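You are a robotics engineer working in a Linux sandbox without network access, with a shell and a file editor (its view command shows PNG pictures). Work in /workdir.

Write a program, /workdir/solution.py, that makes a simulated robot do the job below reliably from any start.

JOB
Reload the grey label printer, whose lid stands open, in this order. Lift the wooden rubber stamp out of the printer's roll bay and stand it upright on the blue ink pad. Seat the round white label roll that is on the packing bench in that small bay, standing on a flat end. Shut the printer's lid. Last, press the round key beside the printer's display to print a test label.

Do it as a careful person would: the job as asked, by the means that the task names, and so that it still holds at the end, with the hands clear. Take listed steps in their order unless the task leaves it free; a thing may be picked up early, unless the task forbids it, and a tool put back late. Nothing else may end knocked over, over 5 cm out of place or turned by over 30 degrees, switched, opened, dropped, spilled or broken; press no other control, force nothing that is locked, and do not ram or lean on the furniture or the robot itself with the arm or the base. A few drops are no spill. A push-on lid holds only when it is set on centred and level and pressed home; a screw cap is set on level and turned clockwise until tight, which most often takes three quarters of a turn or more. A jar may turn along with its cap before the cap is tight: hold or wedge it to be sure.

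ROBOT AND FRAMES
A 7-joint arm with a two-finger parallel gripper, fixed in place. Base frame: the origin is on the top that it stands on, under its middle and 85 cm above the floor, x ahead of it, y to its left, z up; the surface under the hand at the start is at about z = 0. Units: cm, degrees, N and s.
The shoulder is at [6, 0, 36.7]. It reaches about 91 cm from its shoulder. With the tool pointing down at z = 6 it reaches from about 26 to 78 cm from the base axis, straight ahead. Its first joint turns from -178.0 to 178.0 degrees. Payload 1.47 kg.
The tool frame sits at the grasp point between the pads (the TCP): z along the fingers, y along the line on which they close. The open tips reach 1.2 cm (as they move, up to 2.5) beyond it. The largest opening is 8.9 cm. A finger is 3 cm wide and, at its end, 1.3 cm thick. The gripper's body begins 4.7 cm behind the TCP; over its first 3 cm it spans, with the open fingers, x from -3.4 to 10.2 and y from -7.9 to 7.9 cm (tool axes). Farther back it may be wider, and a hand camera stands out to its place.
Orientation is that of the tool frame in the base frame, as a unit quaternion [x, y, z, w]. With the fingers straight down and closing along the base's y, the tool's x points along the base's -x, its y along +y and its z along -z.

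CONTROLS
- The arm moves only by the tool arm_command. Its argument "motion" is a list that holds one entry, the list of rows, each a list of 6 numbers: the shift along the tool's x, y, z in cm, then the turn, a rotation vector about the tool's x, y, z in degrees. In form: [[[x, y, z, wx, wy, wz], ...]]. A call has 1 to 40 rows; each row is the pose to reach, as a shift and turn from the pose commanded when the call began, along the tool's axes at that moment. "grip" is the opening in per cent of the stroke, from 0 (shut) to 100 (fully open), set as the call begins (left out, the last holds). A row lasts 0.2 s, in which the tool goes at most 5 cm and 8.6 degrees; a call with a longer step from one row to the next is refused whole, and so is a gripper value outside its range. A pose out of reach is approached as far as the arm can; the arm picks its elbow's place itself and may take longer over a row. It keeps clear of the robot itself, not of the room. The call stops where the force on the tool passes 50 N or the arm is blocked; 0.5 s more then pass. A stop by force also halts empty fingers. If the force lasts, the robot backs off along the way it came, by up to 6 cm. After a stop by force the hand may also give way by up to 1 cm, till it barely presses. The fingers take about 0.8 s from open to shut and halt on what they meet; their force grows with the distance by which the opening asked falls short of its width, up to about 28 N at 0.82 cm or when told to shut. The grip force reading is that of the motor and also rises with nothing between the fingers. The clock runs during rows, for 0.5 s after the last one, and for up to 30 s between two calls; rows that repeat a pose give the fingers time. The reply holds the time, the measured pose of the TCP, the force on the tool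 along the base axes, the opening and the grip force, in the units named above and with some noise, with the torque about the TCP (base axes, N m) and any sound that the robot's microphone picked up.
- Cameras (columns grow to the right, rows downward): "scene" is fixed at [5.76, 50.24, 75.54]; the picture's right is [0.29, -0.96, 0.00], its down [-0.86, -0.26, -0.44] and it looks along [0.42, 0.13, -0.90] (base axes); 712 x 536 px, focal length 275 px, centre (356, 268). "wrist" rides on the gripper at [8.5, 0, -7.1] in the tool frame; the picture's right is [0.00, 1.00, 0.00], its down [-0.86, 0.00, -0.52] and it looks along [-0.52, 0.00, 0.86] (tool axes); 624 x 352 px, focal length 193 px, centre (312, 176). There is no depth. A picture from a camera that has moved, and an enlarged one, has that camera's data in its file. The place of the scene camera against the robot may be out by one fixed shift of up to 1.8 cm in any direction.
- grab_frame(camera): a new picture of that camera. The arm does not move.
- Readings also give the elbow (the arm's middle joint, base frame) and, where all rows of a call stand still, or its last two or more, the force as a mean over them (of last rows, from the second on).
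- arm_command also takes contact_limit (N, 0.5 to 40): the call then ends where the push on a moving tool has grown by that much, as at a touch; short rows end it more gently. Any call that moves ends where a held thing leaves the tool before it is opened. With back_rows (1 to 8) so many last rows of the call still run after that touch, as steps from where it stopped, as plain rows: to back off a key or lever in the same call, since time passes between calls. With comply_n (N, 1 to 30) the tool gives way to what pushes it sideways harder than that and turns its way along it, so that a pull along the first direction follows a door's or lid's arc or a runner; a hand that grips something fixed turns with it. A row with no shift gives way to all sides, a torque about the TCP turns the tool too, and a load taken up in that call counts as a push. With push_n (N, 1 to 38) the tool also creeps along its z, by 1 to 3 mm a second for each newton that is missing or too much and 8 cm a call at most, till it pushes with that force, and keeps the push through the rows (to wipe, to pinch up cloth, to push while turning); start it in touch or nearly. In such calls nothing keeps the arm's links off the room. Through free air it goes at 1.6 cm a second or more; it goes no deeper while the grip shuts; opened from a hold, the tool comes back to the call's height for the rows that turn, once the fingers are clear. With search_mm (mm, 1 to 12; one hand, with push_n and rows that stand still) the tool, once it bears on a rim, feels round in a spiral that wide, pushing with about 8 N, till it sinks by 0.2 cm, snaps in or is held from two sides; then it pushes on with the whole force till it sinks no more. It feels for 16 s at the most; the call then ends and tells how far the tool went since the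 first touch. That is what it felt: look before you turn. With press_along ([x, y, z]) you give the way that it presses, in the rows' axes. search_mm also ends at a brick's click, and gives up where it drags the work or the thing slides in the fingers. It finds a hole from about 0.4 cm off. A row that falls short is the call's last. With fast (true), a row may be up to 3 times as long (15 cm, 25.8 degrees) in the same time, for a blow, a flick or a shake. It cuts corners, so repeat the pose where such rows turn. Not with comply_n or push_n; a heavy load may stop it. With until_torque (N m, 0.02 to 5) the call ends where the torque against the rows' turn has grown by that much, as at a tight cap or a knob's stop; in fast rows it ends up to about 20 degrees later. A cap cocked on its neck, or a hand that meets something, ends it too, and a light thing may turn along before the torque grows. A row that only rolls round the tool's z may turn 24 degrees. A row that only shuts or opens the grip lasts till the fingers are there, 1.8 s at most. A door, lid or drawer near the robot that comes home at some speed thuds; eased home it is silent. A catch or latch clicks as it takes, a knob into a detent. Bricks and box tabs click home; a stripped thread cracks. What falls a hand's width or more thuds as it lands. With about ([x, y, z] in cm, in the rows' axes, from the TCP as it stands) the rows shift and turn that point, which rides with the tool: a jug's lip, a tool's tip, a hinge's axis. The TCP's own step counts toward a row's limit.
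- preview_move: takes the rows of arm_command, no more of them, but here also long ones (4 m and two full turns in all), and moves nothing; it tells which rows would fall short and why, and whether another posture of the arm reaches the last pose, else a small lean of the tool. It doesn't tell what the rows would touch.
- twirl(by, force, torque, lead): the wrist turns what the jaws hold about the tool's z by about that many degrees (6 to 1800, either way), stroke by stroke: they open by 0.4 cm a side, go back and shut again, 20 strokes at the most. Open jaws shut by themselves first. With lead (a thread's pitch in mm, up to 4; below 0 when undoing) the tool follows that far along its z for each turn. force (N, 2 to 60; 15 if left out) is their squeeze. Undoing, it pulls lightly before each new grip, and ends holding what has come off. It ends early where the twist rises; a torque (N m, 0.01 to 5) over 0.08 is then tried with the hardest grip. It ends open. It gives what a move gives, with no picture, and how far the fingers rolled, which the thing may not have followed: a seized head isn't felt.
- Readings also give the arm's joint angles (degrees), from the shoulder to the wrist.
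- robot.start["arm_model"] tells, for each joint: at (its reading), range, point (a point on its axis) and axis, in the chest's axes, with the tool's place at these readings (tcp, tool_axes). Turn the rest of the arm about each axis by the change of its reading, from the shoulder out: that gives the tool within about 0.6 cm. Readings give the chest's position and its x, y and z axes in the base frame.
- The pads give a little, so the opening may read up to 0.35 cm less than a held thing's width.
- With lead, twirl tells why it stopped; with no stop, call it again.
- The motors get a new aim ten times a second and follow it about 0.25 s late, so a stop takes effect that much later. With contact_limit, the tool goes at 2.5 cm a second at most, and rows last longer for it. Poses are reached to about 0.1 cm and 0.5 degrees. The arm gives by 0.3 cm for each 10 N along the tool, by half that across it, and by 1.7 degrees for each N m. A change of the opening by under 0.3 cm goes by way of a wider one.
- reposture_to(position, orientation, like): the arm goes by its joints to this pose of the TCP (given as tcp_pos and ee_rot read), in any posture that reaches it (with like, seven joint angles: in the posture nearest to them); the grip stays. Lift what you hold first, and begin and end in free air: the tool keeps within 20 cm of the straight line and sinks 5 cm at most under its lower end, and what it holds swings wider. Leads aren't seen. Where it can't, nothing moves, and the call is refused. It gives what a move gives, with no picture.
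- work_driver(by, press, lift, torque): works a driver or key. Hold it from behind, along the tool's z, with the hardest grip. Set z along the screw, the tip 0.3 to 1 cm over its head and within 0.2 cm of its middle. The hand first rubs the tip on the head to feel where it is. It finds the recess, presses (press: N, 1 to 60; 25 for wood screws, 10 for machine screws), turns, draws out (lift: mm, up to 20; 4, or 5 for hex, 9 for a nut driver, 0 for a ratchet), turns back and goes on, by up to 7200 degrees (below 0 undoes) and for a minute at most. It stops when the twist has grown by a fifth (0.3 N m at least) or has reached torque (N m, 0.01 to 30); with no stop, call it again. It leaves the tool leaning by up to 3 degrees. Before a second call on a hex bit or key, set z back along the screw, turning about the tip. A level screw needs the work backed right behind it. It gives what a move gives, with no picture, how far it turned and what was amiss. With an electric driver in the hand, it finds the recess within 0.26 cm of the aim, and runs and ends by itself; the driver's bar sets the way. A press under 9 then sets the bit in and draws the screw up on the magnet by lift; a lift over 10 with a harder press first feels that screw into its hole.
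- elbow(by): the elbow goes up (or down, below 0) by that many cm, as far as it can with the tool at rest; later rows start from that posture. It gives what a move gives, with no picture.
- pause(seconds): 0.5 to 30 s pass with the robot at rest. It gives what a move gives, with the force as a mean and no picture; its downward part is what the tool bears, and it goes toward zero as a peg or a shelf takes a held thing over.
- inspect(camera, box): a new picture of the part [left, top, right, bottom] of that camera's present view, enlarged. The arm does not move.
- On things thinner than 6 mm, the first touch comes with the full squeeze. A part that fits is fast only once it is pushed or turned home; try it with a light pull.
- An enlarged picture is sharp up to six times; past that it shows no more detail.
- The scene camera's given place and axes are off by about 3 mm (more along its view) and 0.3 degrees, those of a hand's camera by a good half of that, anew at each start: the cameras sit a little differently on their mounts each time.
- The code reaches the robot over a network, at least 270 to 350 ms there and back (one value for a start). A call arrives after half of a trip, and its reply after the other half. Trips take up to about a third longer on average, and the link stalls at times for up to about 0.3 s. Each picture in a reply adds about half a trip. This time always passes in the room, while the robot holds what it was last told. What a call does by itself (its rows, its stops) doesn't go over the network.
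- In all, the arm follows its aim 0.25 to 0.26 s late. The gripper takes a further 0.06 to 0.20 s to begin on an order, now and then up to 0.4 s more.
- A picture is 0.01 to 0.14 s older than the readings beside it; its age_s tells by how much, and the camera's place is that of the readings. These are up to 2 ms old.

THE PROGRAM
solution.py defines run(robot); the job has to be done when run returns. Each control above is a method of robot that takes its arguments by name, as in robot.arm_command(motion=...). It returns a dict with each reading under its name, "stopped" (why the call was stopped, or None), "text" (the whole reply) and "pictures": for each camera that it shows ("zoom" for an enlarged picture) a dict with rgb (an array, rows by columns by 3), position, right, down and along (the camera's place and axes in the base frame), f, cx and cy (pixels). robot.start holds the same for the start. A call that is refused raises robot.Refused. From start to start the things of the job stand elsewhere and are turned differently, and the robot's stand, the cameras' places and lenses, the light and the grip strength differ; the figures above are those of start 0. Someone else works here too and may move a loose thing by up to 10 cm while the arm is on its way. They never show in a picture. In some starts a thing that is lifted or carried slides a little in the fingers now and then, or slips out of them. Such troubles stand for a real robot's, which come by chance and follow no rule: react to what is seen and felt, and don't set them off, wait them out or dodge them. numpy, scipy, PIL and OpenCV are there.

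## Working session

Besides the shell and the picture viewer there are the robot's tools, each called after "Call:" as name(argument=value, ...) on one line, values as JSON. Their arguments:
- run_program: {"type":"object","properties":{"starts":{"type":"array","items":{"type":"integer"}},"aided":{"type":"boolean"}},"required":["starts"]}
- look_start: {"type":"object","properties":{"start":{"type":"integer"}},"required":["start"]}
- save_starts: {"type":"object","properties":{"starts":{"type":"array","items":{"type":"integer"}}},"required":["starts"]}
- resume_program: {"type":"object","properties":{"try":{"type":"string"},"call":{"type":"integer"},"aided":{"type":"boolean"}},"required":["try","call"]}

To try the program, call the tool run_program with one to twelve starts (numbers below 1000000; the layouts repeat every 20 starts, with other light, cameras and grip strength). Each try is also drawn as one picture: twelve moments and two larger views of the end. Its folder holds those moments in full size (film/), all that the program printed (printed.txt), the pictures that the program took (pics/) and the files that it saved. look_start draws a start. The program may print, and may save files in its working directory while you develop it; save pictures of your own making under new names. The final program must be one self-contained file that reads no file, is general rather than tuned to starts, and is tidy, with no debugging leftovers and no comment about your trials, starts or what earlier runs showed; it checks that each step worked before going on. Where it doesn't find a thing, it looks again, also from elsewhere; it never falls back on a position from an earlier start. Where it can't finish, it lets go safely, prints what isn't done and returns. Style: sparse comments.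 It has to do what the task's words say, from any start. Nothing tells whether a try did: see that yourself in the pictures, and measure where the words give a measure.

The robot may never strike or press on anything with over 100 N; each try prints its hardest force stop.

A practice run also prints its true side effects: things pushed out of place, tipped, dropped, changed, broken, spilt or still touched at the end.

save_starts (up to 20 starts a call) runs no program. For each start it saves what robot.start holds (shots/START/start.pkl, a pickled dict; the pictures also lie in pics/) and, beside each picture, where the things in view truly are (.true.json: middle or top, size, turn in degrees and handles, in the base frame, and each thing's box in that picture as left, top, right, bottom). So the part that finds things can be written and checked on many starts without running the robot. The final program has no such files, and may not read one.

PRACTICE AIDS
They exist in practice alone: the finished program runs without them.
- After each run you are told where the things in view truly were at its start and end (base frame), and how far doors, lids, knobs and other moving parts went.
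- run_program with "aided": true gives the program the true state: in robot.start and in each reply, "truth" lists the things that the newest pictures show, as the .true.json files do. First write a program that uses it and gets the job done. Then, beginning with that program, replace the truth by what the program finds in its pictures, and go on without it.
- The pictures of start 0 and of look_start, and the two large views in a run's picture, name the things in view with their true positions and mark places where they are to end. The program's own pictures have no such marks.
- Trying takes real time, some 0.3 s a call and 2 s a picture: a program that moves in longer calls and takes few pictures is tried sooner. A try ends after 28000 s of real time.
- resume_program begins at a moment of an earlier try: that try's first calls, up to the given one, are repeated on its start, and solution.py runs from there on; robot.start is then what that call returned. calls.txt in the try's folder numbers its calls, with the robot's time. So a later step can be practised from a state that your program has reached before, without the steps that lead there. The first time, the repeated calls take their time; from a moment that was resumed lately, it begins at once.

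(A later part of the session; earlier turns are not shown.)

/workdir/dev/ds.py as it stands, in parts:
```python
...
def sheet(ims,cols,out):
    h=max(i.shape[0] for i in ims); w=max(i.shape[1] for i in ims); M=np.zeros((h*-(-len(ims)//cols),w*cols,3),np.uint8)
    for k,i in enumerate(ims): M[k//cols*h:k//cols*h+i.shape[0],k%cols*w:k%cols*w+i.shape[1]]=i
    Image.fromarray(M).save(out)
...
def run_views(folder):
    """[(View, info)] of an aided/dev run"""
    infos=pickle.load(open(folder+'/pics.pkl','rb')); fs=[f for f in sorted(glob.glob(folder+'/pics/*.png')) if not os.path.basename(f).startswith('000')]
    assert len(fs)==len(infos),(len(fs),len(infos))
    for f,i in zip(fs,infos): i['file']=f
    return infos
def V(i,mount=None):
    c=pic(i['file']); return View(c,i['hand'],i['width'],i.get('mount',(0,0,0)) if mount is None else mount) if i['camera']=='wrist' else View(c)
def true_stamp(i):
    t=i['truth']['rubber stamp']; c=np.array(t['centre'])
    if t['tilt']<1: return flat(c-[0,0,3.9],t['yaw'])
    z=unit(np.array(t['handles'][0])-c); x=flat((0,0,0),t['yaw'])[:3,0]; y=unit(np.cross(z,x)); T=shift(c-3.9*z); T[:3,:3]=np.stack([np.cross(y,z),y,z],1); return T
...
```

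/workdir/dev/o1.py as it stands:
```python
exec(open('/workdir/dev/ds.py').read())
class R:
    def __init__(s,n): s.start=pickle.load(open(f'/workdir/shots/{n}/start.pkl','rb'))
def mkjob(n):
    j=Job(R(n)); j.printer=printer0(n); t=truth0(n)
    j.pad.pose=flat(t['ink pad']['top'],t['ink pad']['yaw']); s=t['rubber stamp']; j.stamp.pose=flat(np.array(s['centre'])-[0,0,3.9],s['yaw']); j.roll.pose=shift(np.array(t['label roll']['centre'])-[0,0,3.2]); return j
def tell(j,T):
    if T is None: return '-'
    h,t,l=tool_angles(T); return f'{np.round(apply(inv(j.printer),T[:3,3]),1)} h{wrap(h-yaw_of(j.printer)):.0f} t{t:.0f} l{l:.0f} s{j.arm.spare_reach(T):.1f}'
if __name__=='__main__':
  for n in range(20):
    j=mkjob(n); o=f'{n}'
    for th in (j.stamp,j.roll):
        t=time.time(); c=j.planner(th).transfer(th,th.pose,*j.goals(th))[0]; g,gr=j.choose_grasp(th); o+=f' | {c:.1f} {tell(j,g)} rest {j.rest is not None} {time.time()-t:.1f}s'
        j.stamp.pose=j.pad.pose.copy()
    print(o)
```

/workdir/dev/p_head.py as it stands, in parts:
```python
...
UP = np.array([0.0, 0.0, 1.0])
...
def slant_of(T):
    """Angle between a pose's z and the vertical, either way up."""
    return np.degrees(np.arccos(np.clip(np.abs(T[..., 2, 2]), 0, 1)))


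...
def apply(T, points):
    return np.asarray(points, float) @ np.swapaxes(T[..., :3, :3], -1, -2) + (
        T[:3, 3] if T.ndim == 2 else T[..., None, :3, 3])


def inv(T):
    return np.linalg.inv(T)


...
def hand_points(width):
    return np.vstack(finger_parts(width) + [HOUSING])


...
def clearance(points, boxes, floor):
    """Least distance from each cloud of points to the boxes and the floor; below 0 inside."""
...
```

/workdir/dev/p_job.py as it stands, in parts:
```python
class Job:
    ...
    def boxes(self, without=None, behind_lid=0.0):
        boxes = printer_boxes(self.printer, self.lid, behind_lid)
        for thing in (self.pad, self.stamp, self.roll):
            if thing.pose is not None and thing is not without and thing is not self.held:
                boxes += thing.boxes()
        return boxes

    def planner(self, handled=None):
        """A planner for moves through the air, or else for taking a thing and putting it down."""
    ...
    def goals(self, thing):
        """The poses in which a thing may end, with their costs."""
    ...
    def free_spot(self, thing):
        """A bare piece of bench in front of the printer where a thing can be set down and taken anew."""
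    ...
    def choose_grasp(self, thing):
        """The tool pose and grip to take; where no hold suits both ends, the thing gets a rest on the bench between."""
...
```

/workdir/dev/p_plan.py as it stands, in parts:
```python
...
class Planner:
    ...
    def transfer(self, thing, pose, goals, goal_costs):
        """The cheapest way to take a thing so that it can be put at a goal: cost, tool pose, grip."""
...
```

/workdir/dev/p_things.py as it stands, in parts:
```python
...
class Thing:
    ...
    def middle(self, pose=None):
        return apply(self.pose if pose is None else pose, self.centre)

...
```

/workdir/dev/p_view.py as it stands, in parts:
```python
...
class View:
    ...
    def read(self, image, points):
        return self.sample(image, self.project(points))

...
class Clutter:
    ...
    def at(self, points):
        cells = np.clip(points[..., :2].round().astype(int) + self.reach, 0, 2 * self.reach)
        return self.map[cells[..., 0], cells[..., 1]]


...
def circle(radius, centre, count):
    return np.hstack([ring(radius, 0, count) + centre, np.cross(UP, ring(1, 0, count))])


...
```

```bash
cd /workdir/dev; cat p_job.py | head -420
```

```text
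class Job:
    def __init__(self, robot):
        self.robot, self.arm = robot, Arm(robot)
        self.pad, self.stamp, self.roll = Pad(), Stamp(), Roll()
        self.printer = None
        self.lid = LID_OPEN
        self.held = self.hold = self.grip = None
        self.rest = None
        self.dead_ends = 0
        self.blocked = []
        self.views = []
        self.mounts = []

    @property
    def bench(self):
        return self.printer[2, 3]

    def boxes(self, without=None, behind_lid=0.0):
        boxes = printer_boxes(self.printer, self.lid, behind_lid)
        for thing in (self.pad, self.stamp, self.roll):
            if thing.pose is not None and thing is not without and thing is not self.held:
                boxes += thing.boxes()
        return boxes

    def planner(self, handled=None):
        """A planner for moves through the air, or else for taking a thing and putting it down."""
        if self.printer is None:
            return Planner(self.arm, [], 0.0, self.blocked)
        if handled is None:
            return Planner(self.arm, self.boxes(), self.bench, self.blocked)
        clutter = Clutter(self.views, self.boxes() + handled.boxes(), self.bench)
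        return Planner(self.arm, self.boxes(handled, 12.0), self.bench, self.blocked, clutter)

    def carried(self):
        return np.zeros((0, 3)) if self.held is None else apply(self.hold, self.held.hull)

    def screens(self, thing):
        """The boxes that may hide a part of a thing."""
        boxes = printer_boxes(self.printer, self.lid)
        for other in (self.stamp, self.roll):
            if other is not thing and other.pose is not None:
                boxes += other.boxes(self.arm.pose @ self.hold if other is self.held else None)
        return boxes

    # Looking

    def hand_view(self, picture):
        arm = self.arm
        if arm.width > STROKE - 0.1 and len(self.mounts) < 3:
            error = mount_error(picture, arm.pose)
            self.mounts += [] if error is None else [error]
        return View(picture, arm.pose, arm.width, np.median(self.mounts or [np.zeros(3)], 0))

    def look(self):
        view = self.hand_view(self.robot.grab_frame(camera='wrist')['pictures']['wrist'])
        if self.held is None:
            self.views = self.views[-11:] + [view]
        return view

    def overview(self):
        return View(self.robot.grab_frame(camera='scene')['pictures']['scene'])

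    def try_go(self, goal, lowest=20.0, gate=None):
        """Moves to a pose, by way of the gate if there is one; tells whether the arm could."""
        arm, planner = self.arm, self.planner()
        points = np.vstack([hand_points(arm.width), self.carried()])
        path = planner.route(arm.pose, goal if gate is None else gate, points, lowest, arm.reading['joint angles'][6])
        if gate is not None:
            path += planner.route(gate, goal, points, lowest)
        if arm.can_follow(path):
            arm.follow(path, step=4.0 if self.held is None else 3.0)
            self.check_hold()
            return True
        if not arm.is_twisted():
            return False
        arm.untwist(planner.floor + 40)
        return not arm.is_twisted() and self.try_go(goal, lowest, gate)

    def go(self, goal, lowest=20.0, gate=None):
        if not (self.try_go(goal, lowest, gate) or self.try_go(goal, lowest + 10)):
            self.blocked.append(goal)
            raise Trouble('the arm has no way to a pose')

    def look_at(self, point, reach=27.0, sight=(UP, 10.0), apart=()):
        poses = self.planner().viewpoints(np.array(point), reach, sight, self.carried(), apart)
        for pose in itertools.islice(poses, 5):
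            if self.try_go(pose):
                break
        return self.look()

    def find_printer(self):
        """Tries the likeliest guess from near by; with none left, looks round from further places."""
        arm, start = self.arm, self.robot.start['pictures']
        guesses = printer_guesses(View(start['scene'])) + printer_guesses(self.hand_view(start['wrist']))
        bearings = [wrap(arm.bearing(arm.pose[:3, 3]) + turn) for turn in (0, 35, -35, 70, -70, -105, 105)]
        bearings = [bearing for bearing in bearings if abs(bearing) < 130]
        for _ in range(16):
            guesses = sorted((g for g in guesses if g[1] > 0.4 and arm.radius(g[0][:3, 3]) < 85), key=lambda g: g[1])
            if guesses:
                self.printer = guess = guesses.pop()[0]
                views = [self.look_at(apply(guess, (0, -3, 7)), 32)]
                self.printer, quality = fit_printer(views, guess, 1.5)
                if quality < 0.45:
                    self.printer, quality = printer_near(views[0], guess, OPEN_EDGES)
                if quality > 0.45:
                    views.append(self.look_at(apply(self.printer, (0, -3, 7)), 28, apart=views))
                    self.printer, quality = fit_printer(views, self.printer, 0.5)
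                    if quality > 0.45:
                        return True
                self.printer = None
                guesses = [g for g in guesses if distance(g[0], guess) > 4 or turn_between(g[0], guess) > 20]
            elif bearings:
                bearing = bearings.pop(0)
                self.try_go(tool(arm.around(50, bearing, 40), bearing, 25), lowest=38)
                guesses = printer_guesses(self.look()) + printer_guesses(self.overview())
        raise GiveUp('the printer was not found')

    def check_printer(self, view):
        """Makes sure that the printer stands where it did, and follows it if it is seen elsewhere."""
        edges = OPEN_EDGES if self.lid else SHUT_EDGES
        views = [view]
        for _ in range(4):
            pose, quality = fit_printer(views[-1:], self.printer, 0.25, edges)
            if quality > 0.33 and distance(pose, self.printer) < 0.8:
                return
            point = apply(self.printer, (0, -6, DECK))
            views.append(self.look_at(point, 34 if self.held else 28, apart=views[1:]))
            pose, quality = printer_near(views[-1], self.printer, edges)
            if quality > 0.45 and distance(pose, self.printer) > 0.8:
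                views.append(self.look_at(apply(pose, (0, -6, DECK)), 32, apart=views[-1:]))
                pose, quality = fit_printer(views[-2:], pose, 0.5, edges)
                if quality > 0.42:
                    self.printer = pose
        raise Trouble('the printer is not seen clearly')

    def sightings(self, thing, view, least=0.85, expected=None):
        """Where a view suggests that the thing is, the likeliest first."""
        def doubt(found):
            away = 0.0 if expected is None else np.linalg.norm(thing.middle(found[0]) - expected)
            return away / 100 - found[1] / thing.good

        found = sorted(thing.guesses(view, self.bench, self.screens(thing)), key=doubt)
        return [pose for pose, quality in found
                if quality > least * thing.good and self.arm.radius(pose[:3, 3]) < 95
                and abs(self.arm.bearing(pose[:3, 3])) < 130 and distance(pose, self.printer) < 80
                and -1.5 < thing.middle(pose)[2] - self.bench < 20]

    def places_to_search(self, thing):
        expected = None if thing.pose is None else thing.middle()
        if expected is not None:
            yield expected
        for view in self.views[:-3:-1]:
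            yield from (thing.middle(pose) for pose in self.sightings(thing, view, 1.0, expected)[:1])
        for x, y in ((10, -32), (0, -3), (32, -32), (-14, -32), (10, -52), (20, -8), (-16, -8), (0, 18)):
            yield from (thing.middle(pose) for pose in self.sightings(thing, self.overview(), 0.85, expected)[:2])
            yield apply(self.printer, (x, y, 6))

    def measure(self, thing, guess, view=None):
        """Checks a guess from two sides, for one of which the given view may serve; gives the pose or None."""
        boxes = printer_boxes(self.printer, self.lid) if self.held else self.screens(thing)
        views, guesses = [] if view is None else [view], [guess]
        while len(views) < 2:
            views.append(self.look_at(thing.middle(guess), sight=thing.best_sight(guess), apart=views))
            guesses += [pose for pose in self.sightings(thing, views[-1])
                        if np.linalg.norm(thing.middle(pose) - thing.middle(guess)) < 6]
        pose, quality = max((thing.fit(views, T, 0.7, boxes, thing is not self.pad) for T in guesses),
                            key=lambda f: f[1])
        if thing is not self.pad:
            free = thing.adjust(thing.score(views, pose, 0.3, boxes), pose, (0.3, 0.3, 0.3, 8, 8, 3))
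            if free[1] > quality + 0.025:
                pose, quality = free
            pose = self.grounded(thing, pose)
        return pose if quality > thing.good else None

    def locate(self, thing):
        """Searches for a thing until its pose is measured."""
        sight, visited, mistaken, views = thing.best_sight(np.eye(4)), [], [], []
        for place in self.places_to_search(thing):
            thing.pose = None
            if count_near(place, visited) >= 2:
                continue
            visited.append(place)
            views.append(self.look_at(place, sight=sight, apart=views[-2:]))
            for guess in [pose for pose in self.sightings(thing, views[-1], 0.82, place)
                          if count_near(thing.middle(pose), mistaken) < 2][:1]:
                serves = np.linalg.norm(thing.middle(guess) - place) < 9 and thing.best_sight(guess)[1] == sight[1]
                thing.pose = self.measure(thing, guess, views[-1] if serves else None)
                if thing.pose is not None:
                    return
                mistaken.append(thing.middle(guess))
        raise GiveUp(f'the {thing.name} was not found')

    def grounded(self, thing, pose):
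        """The pose, set exactly on the surface that the thing evidently rests on."""
        points = apply(pose, thing.hull)
        x, y, _ = apply(inv(self.printer), thing.middle(pose))
        level = 0.0
        if abs(x) < 6.6 and abs(y) < 5.9:
            level = BAY_FLOOR
        elif self.pad.pose is not None and (np.abs(apply(inv(self.pad.pose), thing.middle(pose))[:2]) < (5.5, 3.6)).all():
            level = PAD_HEIGHT
        error = self.bench + level - points[:, 2].min()
        return raised(pose, error) if -0.6 < error < 1.5 else pose

    def track(self, thing, view):
        """Follows a thing in a new view; tells how far it has moved, or None if it isn't seen."""
        before = thing.middle()
        pose, quality = thing.fit([view], thing.pose, 0.4, self.screens(thing), height=False)
        if quality < thing.good:
            if quality > 0.72 * thing.good and np.linalg.norm(thing.middle(pose) - before) < 0.8:
                return 0.0
            near = [T for T in self.sightings(thing, view, 1.0) if np.linalg.norm(thing.middle(T) - before) < 15]
            if not near:
                return None
            pose = near[0]
        thing.pose = pose
        return np.linalg.norm(thing.middle() - before)

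    def notice(self, view, things):
        """Keeps up with neighbours that may have been moved."""
        for thing in things:
            if thing.pose is None:
                thing.pose = next(iter(self.sightings(thing, view, 1.1)), None)
            elif thing is not self.held:
                before = thing.pose
                if (self.track(thing, view) or 0) < 1.5:
                    thing.pose = before

    def measure_hold(self, view):
        """Finds how the held thing sits between the fingers."""
        thing, hand = self.held, self.arm.pose
        pinch = shift(self.grip.point)
        before = self.hold @ pinch
        for slack in (0.3, 0.8):
            score = thing.score([view], hand @ self.hold, slack, ())
            T, quality = refine(lambda poses: score(hand @ poses @ inv(pinch)) - 0.04 * thing.good * (
                distance(poses, before) ** 2 + (turn_between_axes(poses[:, :3, 2], before[:3, 2]) / 15) ** 2),
                before, np.array([1, 0.3, 1, 6, 15, 20]) * slack, 9, 90)
            if quality > 0.9 * thing.good:
                self.hold = T @ inv(pinch)
                return True
        return False

    # Moving things

    def on_pad(self, poses):
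        """How far inside the pad's edge the stamp's rubber is at these poses."""
        corners = apply(inv(self.pad.pose) @ poses, grid((-2.9, 2.9), (-1.4, 1.4), (0,)))
        return (self.pad.half - np.abs(corners[..., :2])).min((-1, -2))

    def goals(self, thing):
        """The poses in which a thing may end, with their costs."""
        if thing is self.stamp:
            poses = np.array([self.pad.pose @ flat((x, y, 0), turn + half) for x, y, turn, half in
                              grid((-1, 0, 1), (-0.7, 0, 0.7), (-12, -6, 0, 6, 12), (0, 180))])
            margin = self.on_pad(poses)
            return poses[margin > 0.5], 2.0 * (margin.max() - margin[margin > 0.5])
        poses = [self.printer @ flat((0, 0, BAY_FLOOR), yaw) @ end
                 for yaw in range(0, 360, 5) for end in (np.eye(4), thing.over)]
        return np.array(poses), np.zeros(len(poses))

    def is_placed(self, thing):
        if slant_of(thing.pose) > 10:
            return False
        if thing is self.stamp:
            return (thing.pose[2, 2] > 0 and self.on_pad(thing.pose) > -0.3
                    and abs(thing.pose[2, 3] - self.pad.pose[2, 3]) < 1.2)
        offset = apply(inv(self.printer), thing.middle()) - (0, 0, BAY_FLOOR + ROLL_HEIGHT / 2)
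        return bool((np.abs(offset) < (3.0, 2.3, 1.2)).all())

    def free_spot(self, thing):
        """A bare piece of bench in front of the printer where a thing can be set down and taken anew."""
        planner = self.planner(thing)
        spots = apply(self.printer, grid(range(-12, 35, 2), range(-50, -23, 2), (0,)))
        costs = np.max([planner.clutter.at(spots[:, None] + ring(radius, 0, 5 * radius)).max(-1) * (16 - radius)
                        for radius in range(1, 16)], 0) ** 2 / 12
        costs += 8 * ramp(clearance(spots[:, None] + UP, planner.boxes, -np.inf), 13, 3) ** 2
        costs += (np.abs(self.arm.radius(spots) - 52) / 12) ** 2 + np.linalg.norm(spots - thing.middle(), axis=1) / 40
        for T in self.blocked:
            costs += 2 * (np.linalg.norm(spots[:, :2] - T[:2, 3], axis=1) < 7)
        return spots[costs.argmin()]

    def rests(self, thing, spot, upright=True):
        """The poses in which a thing can stand, or else lie, on a spot."""
        if not upright:
            return np.array([shift(spot - thing.middle(T) * (1, 1, 0)) @ T for T in sum(thing.attitudes[1:], [])])
        poses = [flat(spot, yaw) for yaw in range(0, 360, 30)]
        return np.array(poses + [T @ thing.over for T in poses] if thing is self.roll else poses)

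    def choose_grasp(self, thing):
        """The tool pose and grip to take; where no hold suits both ends, the thing gets a rest on the bench between."""
        planner, goals = self.planner(thing), self.goals(thing)
        best, self.rest = planner.transfer(thing, thing.pose, *goals), None
        if best[0] > 4.5:
            spot = self.free_spot(thing)
            standing = self.rests(thing, spot)
            onward = [planner.transfer(thing, T, *goals)[0] for T in standing[:1 if thing is self.roll else 6]]
            options = [(standing, np.resize(onward, len(standing)) + 1.5)]
            if best[0] > 14 and slant_of(thing.pose) > 20:
                lying = self.rests(thing, spot, upright=False)
                options.append((lying, 4 + np.array([planner.transfer(thing, T, *options[0])[0] for T in lying])))
            for margin in (0.3, -0.1):
                planner.margin = margin
                for rest in options:
                    other = planner.transfer(thing, thing.pose, *rest)
                    if other[0] < best[0]:
                        best, self.rest = other, rest
                if np.isfinite(best[0]):
                    break
        return best[1:]

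    def pick_up(self, thing, grasp, grip):
        arm, opening = self.arm, opening_for(grip.width)
        slide = thing.slide if slant_of(thing.pose) < 20 else 0.0
        if not np.isfinite(self.planner(thing).crowding(backed(grasp, slide), grip.width)):
            slide = 0.0
        arm.grip(opening)
        self.go(arm.within_reach(lifted(backed(grasp, slide), 8), 0.3))
        before, view = thing.middle(), self.look()
        moved = self.track(thing, view)
        if moved is None or moved > 1.5:
            raise Trouble(f'the {thing.name} is no longer where it was')
        self.notice(view, [other for other in (self.pad, self.stamp, self.roll) if other is not thing])
        grasp = shift(thing.middle() - before) @ grasp
        approach = [lifted(backed(grasp, slide), 4), backed(grasp, slide), grasp]
        if self.planner(thing).room(np.array(approach), hand_points(opening)).min() < -0.3:
            raise Trouble(f'something has come too near the {thing.name}')
        if not arm.can_follow(approach):
            self.blocked.append(grasp)
            raise Trouble(f'the arm cannot take that hold on the {thing.name}')
        arm.follow(approach[:1], step=2.0)
        arm.settle(approach[0])
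        if arm.feel(approach[1:], 6):
            x, _, z = apply(inv(arm.pose) @ thing.pose, grip.point)
            if abs(x) > 1.15 or finger_tip(grip.width) - z < 0.35:
                self.blocked += [grasp, grasp @ spin('z', 180)]
                raise Trouble(f'the hand touched something on its way to the {thing.name}')
        moved = self.track(thing, self.look())
        if moved is not None and moved > 1.3:
            raise Trouble(f'the {thing.name} is not between the fingers')
        hold = inv(arm.pose) @ thing.pose
        arm.grip(0)
        if not -0.9 < arm.width - grip.width < 0.45:
            arm.grip(opening)
            raise Trouble(f'the fingers missed the {thing.name}')
        self.held, self.hold, self.grip = thing, shift(0, -apply(hold, grip.point)[1], 0) @ hold, grip
        thing.set_down = False
        arm.follow([arm.within_reach(lifted(arm.pose, 2), 0.3)], step=0.7)

    def choose_placement(self, thing):
        """The tool pose that stands the held thing at its goal, or else on the bench."""
        planner = self.planner(thing)
        leans = [(np.eye(4), 0.0)] + [(spin(axis, angle), 2.5) for axis in 'xy' for angle in (-5, 5)]
        for upright in (True, False, None):
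            goals, goal_costs = self.rest or self.goals(thing)
            poses = np.concatenate([goals @ lean for lean, _ in leans])
            costs = np.concatenate([goal_costs + cost for _, cost in leans])
            costs += turn_between(poses @ inv(self.hold), self.arm.pose) / 90
            place = planner.placement(self.grip, self.hold[None], np.zeros(1), poses, costs)[2]
            if place is not None:
                return place
            rests = self.rests(thing, self.free_spot(thing), upright)
            self.rest = (rests, np.zeros(len(rests)))
        raise Trouble(f'there is no place to set the {thing.name} down')

    def carry(self, goal):
        """Takes the held thing to a pose; into and out of the bay it passes left of the key."""
        arm, to_printer = self.arm, inv(self.printer)
        inside = [bool((np.abs(apply(to_printer @ T, self.held.middle(self.hold))[:2]) < 8).all())
                  for T in (arm.pose, goal)]
        under = max(T[2, 3] - apply(T, self.carried())[:, 2].min() for T in (arm.pose, goal))
        lowest = under + (DECK + 2.0 if any(inside) else 8.0)
        gate = None
        if inside[0] != inside[1]:
            gate = (arm.pose if inside[0] else goal).copy()
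            gate[:3, 3] = apply(self.printer, (-1.5, -21, lowest))
        self.go(goal, lowest, gate)

    def hover(self, thing):
        """Brings the held thing over its place, checks both by sight and returns the tool's pose for it."""
        arm, checked = self.arm, False
        for _ in range(6):
            place = self.choose_placement(thing)
            seating = thing is self.roll and self.rest is None
            height = DECK - BAY_FLOOR + 2.0 if seating else 8.0
            self.carry(arm.within_reach(raised(place, height), 0.3))
            view = self.look()
            self.measure_hold(view)
            if seating:
                if not checked:
                    self.check_printer(view)
                checked = True
            else:
                self.notice(view, (self.stamp, self.roll))
                if self.rest is not None:
                    self.notice(view, (self.pad,))
                elif self.track(self.pad, view) is None:
                    self.locate(self.pad)
            place = self.choose_placement(thing)
            if distance(arm.pose, raised(place, height)) < 3.0 and turn_between(arm.pose, place) < 20:
                return place, raised(place, height - 0.5 if seating else 3.0)
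        raise Trouble(f'the place for the {thing.name} cannot be settled')

    def put_down(self, thing):
        arm = self.arm
        place, above = self.hover(thing)
        if not arm.can_follow([above, place]):
            self.blocked.append(place)
            raise Trouble(f'the arm cannot set the {thing.name} down that way')
        arm.follow([above], step=2.0)
        arm.settle(above)
        self.check_hold()
        axis = (place @ self.hold)[:3, 2]
        touched = arm.feel([raised(place, 1.0)], 3.0) or arm.feel([raised(place, -2.0)], 2.0, step=0.25)
        self.check_hold()
        if not touched or arm.pose[2, 3] - place[2, 3] > 2.5:
            self.blocked.append(place)
            raise Trouble(f'the {thing.name} did not come down where it should')
```

```bash
cd /workdir/dev; cat p_job.py | tail -n +421
```

```text
        self.measure_hold(self.look())
        if turn_between_axes((arm.pose @ self.hold)[:3, 2], axis) > 13:
            raise Trouble(f'the {thing.name} has turned in the fingers')
        thing.pose, thing.set_down, self.held = arm.pose @ self.hold, True, None
        arm.grip(opening_for(self.grip.width))
        self.withdraw(10.0)

    def has_lost_load(self):
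        return self.held is not None and self.arm.width < 0.4 * self.grip.width

    def check_hold(self):
        if self.has_lost_load():
            raise Trouble(f'the {self.held.name} has slipped out')

    def withdraw(self, height):
        arm = self.arm
        arm.follow([arm.within_reach(lifted(arm.pose, 3.0), 0.2)], step=1.0)
        arm.follow([arm.within_reach(raised(arm.pose, height - 3.0), 0.3)], step=2.5)

    def recover(self):
        """After a mishap: notes whether the hand has lost its load, and rises clear."""
        self.arm.reading = self.robot.pause(seconds=1.0)
        if self.held is not None:
            self.held.pose = self.arm.pose @ self.hold
            if self.has_lost_load():
                self.held.pose = raised(self.held.pose, self.bench + 6 - self.held.middle()[2])
                self.held = None
        if self.printer is None or self.arm.pose[2, 3] < self.bench + 25:
            self.withdraw(7.0)

    def persist(self, step, times):
        """Repeats a step until it reports success, recovering from each mishap."""
        for _ in range(times):
            try:
                if step():
                    return
            except (Trouble, self.robot.Refused, ValueError) as trouble:
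                print('Trying again:', trouble)
                with contextlib.suppress(Trouble, self.robot.Refused):
                    self.recover()
        raise GiveUp('the step failed too often')

    def bring(self, thing):
        """One round of getting a thing to its goal; tells whether it is there."""
        if self.held is None:
            if self.pad.pose is None:
                self.locate(self.pad)
                self.notice(self.views[-1], (self.roll,))
            self.locate(thing)
            view = self.views[-1]
            if distance(thing.pose, self.printer) < 12:
                self.check_printer(view)
            elif thing is self.stamp and distance(thing.pose, self.pad.pose) < 12:
                if self.track(self.pad, view) is None:
                    self.locate(self.pad)
            if self.is_placed(thing) and thing.set_down:
                return True
            grasp, grip = self.choose_grasp(thing)
            if grasp is None:
                if self.is_placed(thing):
                    return True
                self.dead_ends += 1
                raise (Trouble if self.dead_ends < 3 else GiveUp)(f'no hold on the {thing.name} can be reached')
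            self.pick_up(thing, grasp, grip)
        self.put_down(thing)
        return False

    # Lid and key

    def press(self, point, force, depth):
        """Touches a point on the printer from above; tells how far over it the fingers stopped."""
        arm = self.arm
        pose = self.planner().poke(apply(self.printer, point))
        if pose is None:
            raise Trouble('the fingers cannot reach the printer from above')
        self.go(raised(pose, 5.0))
        arm.follow([raised(pose, 1.5)], step=2.0)
        arm.settle(raised(pose, 1.5))
        touched = arm.feel([raised(pose, -depth)], force, step=0.15)
        height = arm.pose[2, 3] - pose[2, 3]
        self.withdraw(7.0)
        return height if touched else None

    def shut_lid(self):
        arm = self.arm
        arm.grip(0)
        if self.lid:
            self.check_printer(self.look_at(apply(self.printer, (0, -3, 7)), 30))
            stroke = self.planner().lid_stroke(self.printer)
            if stroke is None:
                raise GiveUp('the back of the lid is out of reach')
            self.go(stroke[0], lowest=28.0)
            arm.settle(stroke[0], within=0.3)
            if arm.feel(stroke[1:2], 4):
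                self.blocked.append(stroke[1])
                raise Trouble('the fingers did not get behind the lid')
            arm.feel(stroke[2:], 14)
            self.withdraw(8.0)
        self.lid = LID_OPEN
        view = self.look_at(apply(self.printer, (0, -6, DECK)), 26)
        printer, quality = fit_printer([view], self.printer, 0.5, SHUT_EDGES)
        if not lid_looks_shut(view, printer if quality > 0.45 else self.printer):
            raise Trouble('the lid is still open')
        self.lid = 0.0
        self.check_printer(view)
        height = self.press((0, -4.0, HINGE[2] + LID_BACK), 8.0, 1.0)
        if height is None or abs(height) > 0.7:
            raise Trouble('the lid does not lie flat')
        return True

    def press_key(self):
        self.check_printer(self.look())
        self.press(KEY, 5.0, 1.0)
        views = []
        for _ in range(2):
            views.append(self.look_at(apply(self.printer, (0, -17, 6)), 28, apart=views))
            if tray_shows_label(views[-1], self.printer):
                return True
        raise Trouble('no label came out')

    def let_go(self):
        """Lowers what the hand holds until it rests, and rises clear."""
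        arm = self.arm
        if self.held is not None:
            with contextlib.suppress(Trouble, self.robot.Refused):
                arm.feel([raised(arm.pose, self.bench - arm.pose[2, 3])], 3.0)
            arm.grip(opening_for(self.grip.width))
            self.held = None
            self.withdraw(12.0)

    def run(self):
        steps = [('find the printer', self.find_printer, 2),
                 ('stand the stamp on the ink pad', lambda: self.bring(self.stamp), 14),
                 ('seat the roll in the bay', lambda: self.bring(self.roll), 14),
                 ('see that the stamp still stands on the pad', lambda: self.bring(self.stamp), 8),
                 ('shut the lid', self.shut_lid, 4),
                 ('press the key', self.press_key, 3)]
        try:
            while steps:
                self.persist(*steps[0][1:])
                steps.pop(0)
            print('Done.')
        except Exception as reason:
            print(f'Stopped: {reason}. Not done:', '; '.join(step[0] for step in steps))
            with contextlib.suppress(Trouble, self.robot.Refused):
                self.let_go()


def run(robot):
    Job(robot).run()
```

```bash
cd /workdir/dev; cat ds.py; cat t_log.py; cat t_drop.py; cat lg.sh; cat o2.py; bash mk.sh t_log.py; time python o1.py
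```

```text
"""dev helpers: load the program's parts and the saved pictures"""
import json,glob,pickle,os,re,sys,time
from PIL import Image
PARTS=['p_head','p_view','p_printer','p_things','p_arm','p_plan','p_job']
for _p in PARTS:
    if os.path.exists(f'/workdir/dev/{_p}.py'): exec(compile(open(f'/workdir/dev/{_p}.py').read(),_p,'exec'))
np.set_printoptions(suppress=True,precision=2,linewidth=200)
def pic(path):
    c=json.load(open(path.replace('.png','.json'))); c['rgb']=np.array(Image.open(path).convert('RGB')); return c
def hand_of(c):
    y=np.array(c['right']); a=np.radians(31.1); z=np.array(c['along'])*np.cos(a)-np.array(c['down'])*np.sin(a)
    T=np.eye(4); T[:3,:3]=np.stack([np.cross(y,z),y,z],1); T[:3,3]=np.array(c['position'])-T[:3,:3]@CAMERA; return T
def view(path,width=8.9):
    c=pic(path)
    return View(c,hand_of(c),width) if 'wrist' in path else View(c)
def truth0(n):
    t={}
    for cam in ('wrist','scene'):
        for x in json.load(open(f'/workdir/shots/{n%20}/pics/000_{cam}.true.json'))['things']: t[x['name']+('*' if x['name']=='ink pad' and 'top' not in x else '')]=x
    return t
def printer0(n):
    t=truth0(n); s=t['rubber stamp']; k=np.array(t['print key']['centre']); c=np.array(s['centre'])
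    yaw=wrap(np.degrees(np.arctan2(*(k-c)[1::-1]))-np.degrees(np.arctan2(KEY[1],KEY[0])))
    yaw=round(yaw/45)*45
    p=np.array(t['printer lid']['pivot']); o=(p-flat((0,0,0),yaw)[:3,:3]@HINGE+k-flat((0,0,0),yaw)[:3,:3]@(KEY-[0,0,.2])+c-[0,0,5.1])/3
    return flat(o,yaw)
def err(T,R):
    return np.r_[apply(inv(R),T[:3,3]),wrap(yaw_of(T)-yaw_of(R))]
def draw(v,sets,box=None,sc=3):
    im=cv2.resize(v.rgb.astype(np.uint8),None,fx=sc,fy=sc,interpolation=cv2.INTER_CUBIC)
    for pts,col in sets:
        for p in (v.project(pts)+0.5)*sc: cv2.circle(im,(int(p[0]),int(p[1])),1,col,-1)
    if box is not None:
        c,r=box; r=int(r*v.pixels_per_cm(c)*sc); p=(v.project(c)*sc)
        im=cv2.getRectSubPix(im,(2*r,2*r),(float(p[0]),float(p[1]))); im=cv2.resize(im,(360,360),interpolation=cv2.INTER_AREA)
    return im
def sheet(ims,cols,out):
    h=max(i.shape[0] for i in ims); w=max(i.shape[1] for i in ims); M=np.zeros((h*-(-len(ims)//cols),w*cols,3),np.uint8)
    for k,i in enumerate(ims): M[k//cols*h:k//cols*h+i.shape[0],k%cols*w:k%cols*w+i.shape[1]]=i
    Image.fromarray(M).save(out)
def contour(v,T,gap,middle,r=8):
    s=v.pixels_per_cm(middle); c=v.project(middle); k=np.arange(-r*s,r*s,0.34); px=np.stack(np.meshgrid(k+c[0],k+c[1]),-1)
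    rays=v.rays(px.reshape(-1,2)); g=gap(apply(inv(T),v.position)[None],rays@T[:3,:3])[0]
    return v.position+30*rays[np.abs(g)<0.17/s]
def roll_pts(T): return apply(T,np.vstack([ROLL_FACE,ROLL_CORE,circle(ROLL_RADIUS,(0,0,0),28)])[:,:3])
def run_views(folder):
    """[(View, info)] of an aided/dev run"""
    infos=pickle.load(open(folder+'/pics.pkl','rb')); fs=[f for f in sorted(glob.glob(folder+'/pics/*.png')) if not os.path.basename(f).startswith('000')]
    assert len(fs)==len(infos),(len(fs),len(infos))
    for f,i in zip(fs,infos): i['file']=f
    return infos
def V(i,mount=None):
    c=pic(i['file']); return View(c,i['hand'],i['width'],i.get('mount',(0,0,0)) if mount is None else mount) if i['camera']=='wrist' else View(c)
def true_stamp(i):
    t=i['truth']['rubber stamp']; c=np.array(t['centre'])
    if t['tilt']<1: return flat(c-[0,0,3.9],t['yaw'])
    z=unit(np.array(t['handles'][0])-c); x=flat((0,0,0),t['yaw'])[:3,0]; y=unit(np.cross(z,x)); T=shift(c-3.9*z); T[:3,:3]=np.stack([np.cross(y,z),y,z],1); return T
def masks(v,m,mid,r=7):
    old=v.rgb; v.rgb=np.dstack([m[0],m[1]*.5,v.blue])*255; im=draw(v,[],(mid,r),3); v.rgb=old; return im


# ---- dev only ----
import pickle, time, traceback, re
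np.set_printoptions(suppress=True, precision=2, linewidth=200)
class Spy:
    def __init__(s, robot):
        s.r=robot; s.start=robot.start; s.Refused=robot.Refused; s.t={}; s.f=open('dev.log','w'); s.pics=[]; s.job=None; s.note(robot.start); s.stack=[]; s.joints=[]; s.fault=globals().get('fault')
    def log(s,*a):
        print(f"{s.job.arm.reading['clock']:6.1f}",*a,file=s.f,flush=True)
    def note(s,r):
        for t in r.get('truth') or []:
            k=t['name']+('*' if t['name']=='ink pad' and 'top' not in t else '')
            held=s.job and s.job.held and s.job.held.name in k
            if k in s.t and k in ('ink pad','label roll','print key','rubber stamp') and not held:
                c=lambda t:np.array(t.get('centre',t.get('top')))
                if np.linalg.norm(c(t)-c(s.t[k]))>0.6: s.log('MOVED',k,c(s.t[k]),'->',c(t),s.t[k].get('yaw'),t.get('yaw'),t.get('tilt'))
            s.t[k]=t
    def __getattr__(s,name):
        def call(**k):
            r=(s.fault(s,k) if s.fault and name=='arm_command' else None) or getattr(s.r,name)(**k); s.note(r)
            if 'joint angles' in r: s.joints.append((r['clock'],r['tcp_pos'],r['ee_rot'],r['joint angles'],r['gripper_width'],r['contact_force'],list(s.stack)))
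            if name=='grab_frame': s.pics.append(dict(camera=k['camera'],position=np.array(r['pictures'][k['camera']]['position']),hand=s.job.arm.pose,width=s.job.arm.width,truth=dict(s.t),stack=list(s.stack),held=s.job.held and s.job.held.name,hold=s.job.hold,clock=s.job.arm.reading['clock'],printer=s.job.printer,lid=s.job.lid,mount=np.median(s.job.mounts or [np.zeros(3)],0)))
            if r.get('heard') or (r.get('stopped') and 'as much' not in r['stopped']): s.log('  EVENT',r['clock'],r.get('heard'),(r.get('stopped') or '')[:110],s.rel(r['tcp_pos']),'w',r['gripper_width'])
            if name=='preview_move' and str(r.get('would fall short','')).startswith('row'): s.log('  PREVIEW',re.sub(r'^row [0-9, ]*','',str(r['would fall short']))[:110])
            return r
        return call
    def rel(s,p):
        return np.round(p if s.job.printer is None else apply(inv(s.job.printer),p),1)
    def true_pose(s,thing):
        t=s.t.get({'stamp':'rubber stamp','roll':'label roll'}.get(thing.name,thing.name))
        return t
    def off(s,thing,pose):
        t=s.true_pose(thing)
        if pose is None: return 'None'
        o=f'at {s.rel(thing.middle(pose))} slant {slant_of(pose):.0f}'
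        if t is None: return o
        c=apply(pose,(0,0,{'stamp':3.9,'roll':3.2}.get(thing.name,0)))
        o+=f" err {c-t.get('centre',t.get('top'))} true tilt {t.get('tilt')}"
        if thing.name!='roll': o+=f" dyaw {wrap(yaw_of(pose)-t['yaw'],180):.0f}"
        return o
def spy_on(spy, job):
    def tell(T):
        if T is None: return '-'
        h,t,l=tool_angles(T); return f'{spy.rel(T[:3,3])} h{wrap(h-yaw_of(job.printer)):.0f} t{t:.0f} l{l:.0f} j{job.arm.wrist_roll(T):.0f} s{job.arm.spare_reach(T):.1f}'
    def wrapit(name, say):
        f=getattr(job,name)
        def g(*a,**k):
            spy.stack.append(name); t=time.process_time()
            try: r=f(*a,**k)
            except Exception as e:
                if len(spy.stack)==1 or not getattr(e,'told',0): spy.log('!!',name,type(e).__name__,e); e.told=1
                raise
            finally: spy.stack.pop()
            spy.log(name,say(r,*a),f'({time.process_time()-t:.1f}s)'); return r
        setattr(job,name,g)
    def pr(*a):
        t=spy.t.get('print key')
        return f"{job.printer[:3,3]} yaw {yaw_of(job.printer):.1f} "+(f"key err {job.printer[:3,:3].T@(apply(job.printer,KEY)-t['handles'][0])}" if t else '')
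    wrapit('find_printer',pr); wrapit('check_printer',pr)
    wrapit('locate',lambda r,t:f'{t.name} {spy.off(t,t.pose)} q{t.q:.2f}')
    wrapit('track',lambda r,t,v:f'{t.name} moved {r and round(r,2)} {spy.off(t,t.pose)} q{t.q:.2f}')
    wrapit('measure_hold',lambda r,v:f'{r} {spy.off(job.held,job.arm.pose@job.hold)} w{job.arm.width}')
    wrapit('choose_grasp',lambda r,t:f'{tell(r[0])} grip {r[1] and r[1].width} rest {job.rest and spy.rel(job.rest[0][0,:3,3])}')
    wrapit('choose_placement',lambda r,t:f'{tell(r)} rest {job.rest is not None}')
    wrapit('measure',lambda r,t,g,v=None:f'{t.name} guess {spy.rel(t.middle(g))} slant {slant_of(g):.0f} -> {r is not None} q{t.q:.2f}'); wrapit('pick_up',lambda r,*a:f'w{job.arm.width}'); wrapit('put_down',lambda r,t:''); wrapit('press',lambda r,*a:r); wrapit('shut_lid',lambda r:r); wrapit('press_key',lambda r:r)
    for th in (job.pad,job.stamp,job.roll):
        def mk(th,f):
            def g(*a,**k):
                r=f(*a,**k); th.q=r[1]; return r
            return g
        th.q=0; th.adjust=mk(th,th.adjust)
def run(robot):
    spy=Spy(robot); job=Job(spy); spy.job=job; spy_on(spy,job)
    try: (globals().get('dev_main') or Job.run)(job)
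    except Exception: print(traceback.format_exc()[-700:]); spy.log(traceback.format_exc())
    spy.log('END'); pickle.dump(spy.pics,open('pics.pkl','wb')); pickle.dump(spy.joints,open('joints.pkl','wb'))
DROPS={'stamp':1,'roll':1}
_f={'rng':None,'left':None}
def fault(s,k):
    job=s.job; h=job.held
    if _f['rng'] is None: _f['rng']=np.random.default_rng(int(abs(s.start['ft_torque'][0])*1e3+abs(s.start['contact_force'][0])*1e4+s.start['tcp_pos'][0]*10+s.start['pictures']['wrist']['rgb'][:20].sum()))
    rng=_f['rng']
    if h is None or not DROPS[h.name] or job.arm.width<1: _f['left']=None; return
    if 'contact_limit' in k or 'grip' in k: return
    rows=k['motion'][0]
    if _f['left'] is None: _f['left']=int(rng.integers(4,30))
    if _f['left']>=len(rows): _f['left']-=len(rows); return
    n=max(1,_f['left']); DROPS[h.name]-=1; _f['left']=None
    a=np.array(rows); w=job.arm.width
    s.r.arm_command(motion=[rows[:n]])
    d=(a[min(n,len(a)-1)]-a[n-1]); d[:3]*=.8
    r=s.r.arm_command(motion=[[(d*i*.8).tolist() for i in (1,2,3)]],grip=float(min(100,100*(w+.9)/8.9)))
    s.log('  EVENT injected drop',h.name,s.rel(r['tcp_pos']))
    up=(Rotation.from_quat(r['ee_rot']).as_matrix()[2]*3).tolist()
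    s.r.arm_command(motion=[[up+[0,0,0]]])
    r=dict(s.r.arm_command(motion=[[[0]*6]],grip=0)); r['stopped']='the held thing left the tool'
    return r
#!/bin/bash
# brief view of a run's logs: only the unusual lines
for d in /workdir/runs/$1_start*; do echo "== $(basename $d) $(tail -1 $d/dev.log)"; grep -E '!!|MOVED|EVENT|PREVIEW|Trace|Error|measure_hold False' $d/dev.log | grep -v -E 'EVENT [0-9.]+ click' | cut -c1-170 | head -${2:-12}; done
__name__='x'; exec(open('/workdir/dev/o1.py').read())
rng=np.random.default_rng(1)
for kind in sys.argv[1:]:
  for k in range(8):
    n=int(rng.integers(20)); j=mkjob(n)
    th=j.roll if kind.startswith('roll') else j.stamp
    if th is j.roll: j.stamp.pose=j.pad.pose.copy()
    for _ in range(999):
        att=th.attitudes[2 if 'end' in kind else 1][0]; T=spin('z',rng.uniform(0,360))@att
        p=(rng.uniform(-3,3),rng.uniform(-3,3),BAY_FLOOR) if 'bay' in kind else (rng.uniform(-10,30),rng.uniform(-45,-18),0)
        T=j.printer@shift(p-th.middle(T)*(1,1,0))@T
        if j.planner(th).room(T[None],th.hull)[0]>-0.2 and clearance(apply(T,th.hull)+UP*.5,j.planner(th).boxes,-9)>0.05: break
    th.pose=T; t=time.time(); g,gr=j.choose_grasp(th)
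    print(kind,n,np.round(p[:2],0),tell(j,g),gr and gr.width,'rest',j.rest and round(float(slant_of(j.rest[0][0]))),f'{time.time()-t:.1f}s',flush=True)
1766 ../solution.py
0 | 2.2 [-0.1 -0.2  8.4] h60 t15 l0 s17.3 rest False 1.1s | 3.1 [  3.9 -44.3   5.6] h-5 t-0 l0 s22.2 rest False 2.4s
1 | 1.8 [-0.  -0.   8.4] h-60 t-0 l0 s8.2 rest False 0.6s | 3.1 [ 21.7 -43.1   5.6] h5 t-0 l0 s4.6 rest False 1.6s
2 | 2.2 [-0.1 -0.3  8.4] h60 t15 l0 s17.3 rest False 0.5s | 3.1 [  5.3 -33.2   5.6] h5 t-0 l0 s20.4 rest False 2.3s
3 | 1.8 [0.  0.  8.4] h-60 t-0 l0 s8.9 rest False 0.6s | 3.1 [ -4.4 -42.1   5.6] h10 t-0 l0 s15.8 rest False 2.3s
4 | 2.5 [ 0.1 -0.3  8.4] h120 t15 l0 s9.4 rest False 0.7s | 3.1 [ 14.2 -37.7   5.6] h5 t-0 l0 s11.7 rest False 2.3s
5 | 1.8 [ 0.  -0.   8.4] h-70 t-0 l0 s11.5 rest False 0.8s | 3.1 [ -3.7 -49.3   5.6] h-15 t-0 l0 s19.1 rest False 2.2s
6 | 2.4 [ 0.2 -0.3  8.4] h120 t15 l0 s12.4 rest False 0.7s | 3.1 [ 15.7 -22.5   5.6] h15 t-0 l0 s8.1 rest False 2.4s
7 | 7.6 [ 0.5 -0.2  8.3] h160 t30 l0 s14.4 rest False 3.8s | 4.7 [-16.1 -38.2   5.5] h-80 t15 l0 s4.2 rest False 2.6s
8 | 1.7 [ 0.  -0.   8.4] h-60 t-0 l0 s11.5 rest False 0.7s | 3.2 [ -9.2 -40.8   5.6] h-5 t-0 l0 s12.6 rest False 2.6s
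9 | 1.8 [0.  0.  8.4] h-60 t-0 l0 s8.9 rest False 0.7s | 3.4 [-12.  -44.6   5.6] h0 t-0 l0 s8.0 rest False 2.6s
10 | 6.2 [ 0.1 -0.5  8.3] h100 t30 l0 s18.6 rest False 4.7s | 3.2 [  9.1 -36.5   5.6] h10 t-0 l0 s23.0 rest False 2.6s
11 | 1.9 [0.  0.  8.4] h-70 t-0 l0 s8.9 rest False 0.7s | 3.1 [ 13.  -50.2   5.6] h0 t-0 l0 s14.9 rest False 3.2s
12 | 5.5 [ 0.2 -0.3  8.3] h120 t22 l0 s17.3 rest False 4.1s | 4.1 [-16.5 -39.8   5.6] h-70 t8 l0 s4.0 rest False 1.9s
13 | 1.7 [-0.   0.   8.4] h-60 t-0 l0 s8.2 rest False 0.6s | 3.1 [ -0.5 -52.9   5.6] h-5 t-0 l0 s22.0 rest False 2.5s
14 | 2.7 [-0.2 -0.2  8.4] h50 t15 l0 s14.9 rest False 0.6s | 3.1 [ -1.4 -31.9   5.6] h20 t-0 l0 s20.8 rest False 2.4s
15 | 8.0 [-0.3 -0.4  8.3] h50 t30 l0 s22.8 rest False 3.8s | 5.0 [ -8.8 -38.    5.5] h-70 t15 l0 s2.7 rest False 2.1s
16 | 3.2 [-0.2 -0.1  8.4] h30 t15 l0 s17.9 rest False 0.7s | 3.2 [ 15.2 -31.9   5.6] h10 t-0 l0 s16.1 rest False 2.4s
17 | 4.0 [-0.3  0.2  8.6] h150 t22 l0 s8.0 rest False 0.7s | 3.1 [ 11.4 -37.1   5.6] h5 t-0 l0 s14.9 rest False 2.7s
18 | 7.3 [ 0.2 -0.5  8.3] h110 t30 l0 s17.9 rest False 4.4s | 3.1 [ 11.5 -50.3   5.6] h-5 t-0 l0 s19.1 rest False 2.7s
19 | 7.4 [ 0.4 -0.3  8.3] h150 t30 l0 s3.3 rest False 4.3s | 3.1 [ 11.6 -44.5   5.6] h5 t-0 l0 s14.7 rest False 2.5s
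real	1m23.723s
user	2m0.679s
sys	0m5.619s
```

```bash
cd /workdir/dev; cat > o8.py <<'EOF'
__name__='x'; exec(open('/workdir/dev/o1.py').read())
ims=[]
for run,t1 in (('014_start109',87),('014_start107',62),('014_start106',120),('014_start110',40),('014_start101',120),('014_start103',120)):
    n=int(run.split('start')[1])%20; j=mkjob(n)
    I=[i for i in run_views(f'/workdir/runs/{run}') if i['camera']=='wrist' and i['clock']<t1 and not i['held']]; j.views=[V(i) for i in I[-12:]]
    j.stamp.pose=true_stamp(I[-1]); th=j.roll if t1==120 else j.stamp
    print(apply(inv(j.printer),j.stamp.middle()),slant_of(j.stamp.pose),apply(j.stamp.pose,j.stamp.hull)[:,2].min()-j.bench,len(j.views))
    t=time.time(); pl=j.planner(th); t=time.time()-t; spot=j.free_spot(th); g,gr=j.choose_grasp(th)
    print(run,f'{t:.1f}s spot',apply(inv(j.printer),spot),tell(j,g),gr and gr.width,j.rest and round(float(slant_of(j.rest[0][0]))),round(pl.transfer(th,th.pose,*j.goals(th))[0],1))
    xs,ys=np.arange(-45,60,.25),np.arange(20,-65,-.25); cells=apply(j.printer,np.dstack([*np.meshgrid(xs,ys),np.zeros((len(ys),len(xs)))]))
    im=np.dstack([pl.clutter.at(cells)*255]*3).astype(np.uint8); im[clearance(cells[...,None,:]+UP*.7,j.boxes(),-9)<0]=(0,90,200)
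    px=lambda p:tuple(((apply(inv(j.printer),p)[:2]-(-45,20))*(4,-4)).astype(int).tolist())
    cv2.circle(im,px(spot),16,(0,255,0),2)
    if g is not None:
      for p in apply(g,hand_points(gr.width+2)):
        if p[2]-j.bench<8.5: cv2.circle(im,px(p),1,(255,0,0),-1)
    ims.append(im)
sheet(ims,3,'/workdir/dev/o.png')
EOF
time python o8.py; grep -E 'locate|choose_grasp|EVENT|!!|MOVED' /workdir/runs/014_start109/dev.log | cut -c1-170
```

```text
[  1.75 -24.07   2.37] 73.9681071412308 -0.34307855688992017 11
014_start109 0.8s spot [ 34. -42.   0.] - None None inf
[0.  0.  4.5] 0.0 1.2000000000000002 7
014_start107 0.5s spot [  2. -30.   0.] [ 0.5 -0.2  8.3] h160 t30 l0 s14.4 3.1 None 6.1
[ 28.54 -41.8    4.7 ] 0.0 1.4 12
014_start106 0.9s spot [  6. -34.   0.] [ 15.7 -22.5   5.6] h75 t-0 l0 s8.1 8.25 None 4.0
[0.  0.  4.5] 0.0 1.1999999999999997 6
014_start110 0.5s spot [ -4. -48.   0.] [ 0.1 -0.5  8.3] h100 t30 l0 s18.6 3.1 None 4.9
[ 19.58 -31.05   4.7 ] 0.0 1.4 12
014_start101 0.9s spot [  4. -40.   0.] [ 21.7 -43.1   5.6] h55 t-0 l0 s4.6 8.25 None 1.3
[ 22.9 -35.5   4.7] 0.0 1.4 12
014_start103 0.9s spot [  8. -44.   0.] [ -4.4 -42.1   5.6] h50 t-0 l0 s15.8 8.25 None 3.2
  19.0 locate ink pad at [ 12.7 -38.6   1.4] slant 0 err [-0.03 -0.02 -0.07] true tilt None dyaw 0 q0.95 (1.3s)
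  35.4 locate stamp at [0.  0.1 4.5] slant 0 err [ 0.01 -0.05 -0.07] true tilt 0 dyaw 0 q1.43 (7.6s)
  35.4 choose_grasp [0.  0.1 7.6] h-70 t-0 l0 j116 s8.8 grip 3.1 rest None (0.5s)
  60.5   EVENT 66.3 thud  [  8.4 -31.1  18.4] w 0.0
  66.3   EVENT 67.4 None stopped in row 1: the held thing left the tool; the commanded pose is now the measured one [  8.5 -31.4  18.4] w 0.0
  67.4 !! put_down Trouble the move was stopped: stopped in row 1: the held thing left the tool; the commanded pose is now the measured one
  86.3 locate stamp at [  1.8 -23.8   2.5] slant 72 err [0.1  0.11 0.06] true tilt 108 dyaw 3 q1.10 (6.6s)
  86.3 choose_grasp [  2.4 -25.4   6.9] h-98 t-21 l19 j119 s15.5 grip 1.9 rest [ -6.  -30.7   1.6] (23.3s)
 154.0 !! put_down Trouble the arm has no way to a pose
 161.2 !! put_down Trouble the arm has no way to a pose
 199.5 locate stamp at [ -5.8 -34.1   1.6] slant 90 err [ 0.06  0.01 -0.07] true tilt 89 dyaw -0 q1.23 (3.3s)
 199.5 choose_grasp [ -7.9 -31.3   3.4] h-52 t45 l0 j87 s13.9 grip 3.1 rest [-12. -28.   0.] (6.3s)
 237.4 !! put_down Trouble the stamp did not come down where it should
 249.9 !! put_down Trouble the stamp did not come down where it should
 283.9 locate stamp at [-11.7 -28.1   3.3] slant 0 err [ 0.02  0.06 -0.07] true tilt 0 dyaw -0 q1.35 (5.7s)
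 283.9 choose_grasp [-11.7 -28.1   6.4] h31 t-0 l0 j-3 s12.8 grip 3.1 rest None (1.1s)
 334.6 locate stamp at [ 12.9 -38.4   4.7] slant 0 err [ 0.03  0.   -0.07] true tilt 0 dyaw 1 q1.28 (4.9s)
 346.9 locate roll at [-12.1 -44.5   3.2] slant 0 err [-0.04 -0.04 -0.07] true tilt 0 q0.56 (1.5s)
 346.9 choose_grasp [-12.1 -44.5   5.6] h-3 t-0 l0 j4 s8.0 grip 8.25 rest None (1.2s)
 396.0 locate roll at [ 0.2 -0.   4.4] slant 0 err [-0.01  0.03 -0.07] true tilt 0 q0.59 (1.5s)
 407.0 locate stamp at [ 12.9 -38.3   4.7] slant 0 err [-0.04  0.04 -0.07] true tilt 0 dyaw 0 q1.34 (4.4s)
 433.1   EVENT 436.3 click  [-0.1 -1.9 20.2] w 0.01
 462.6   EVENT 466.4 click stopped in row 15: the force on the tool changed by as much as was asked; the commanded pose now lies on the r [  4.4 -11.3  12.6] w 0.01
real	0m26.036s
user	0m40.365s
sys	0m1.817s
```

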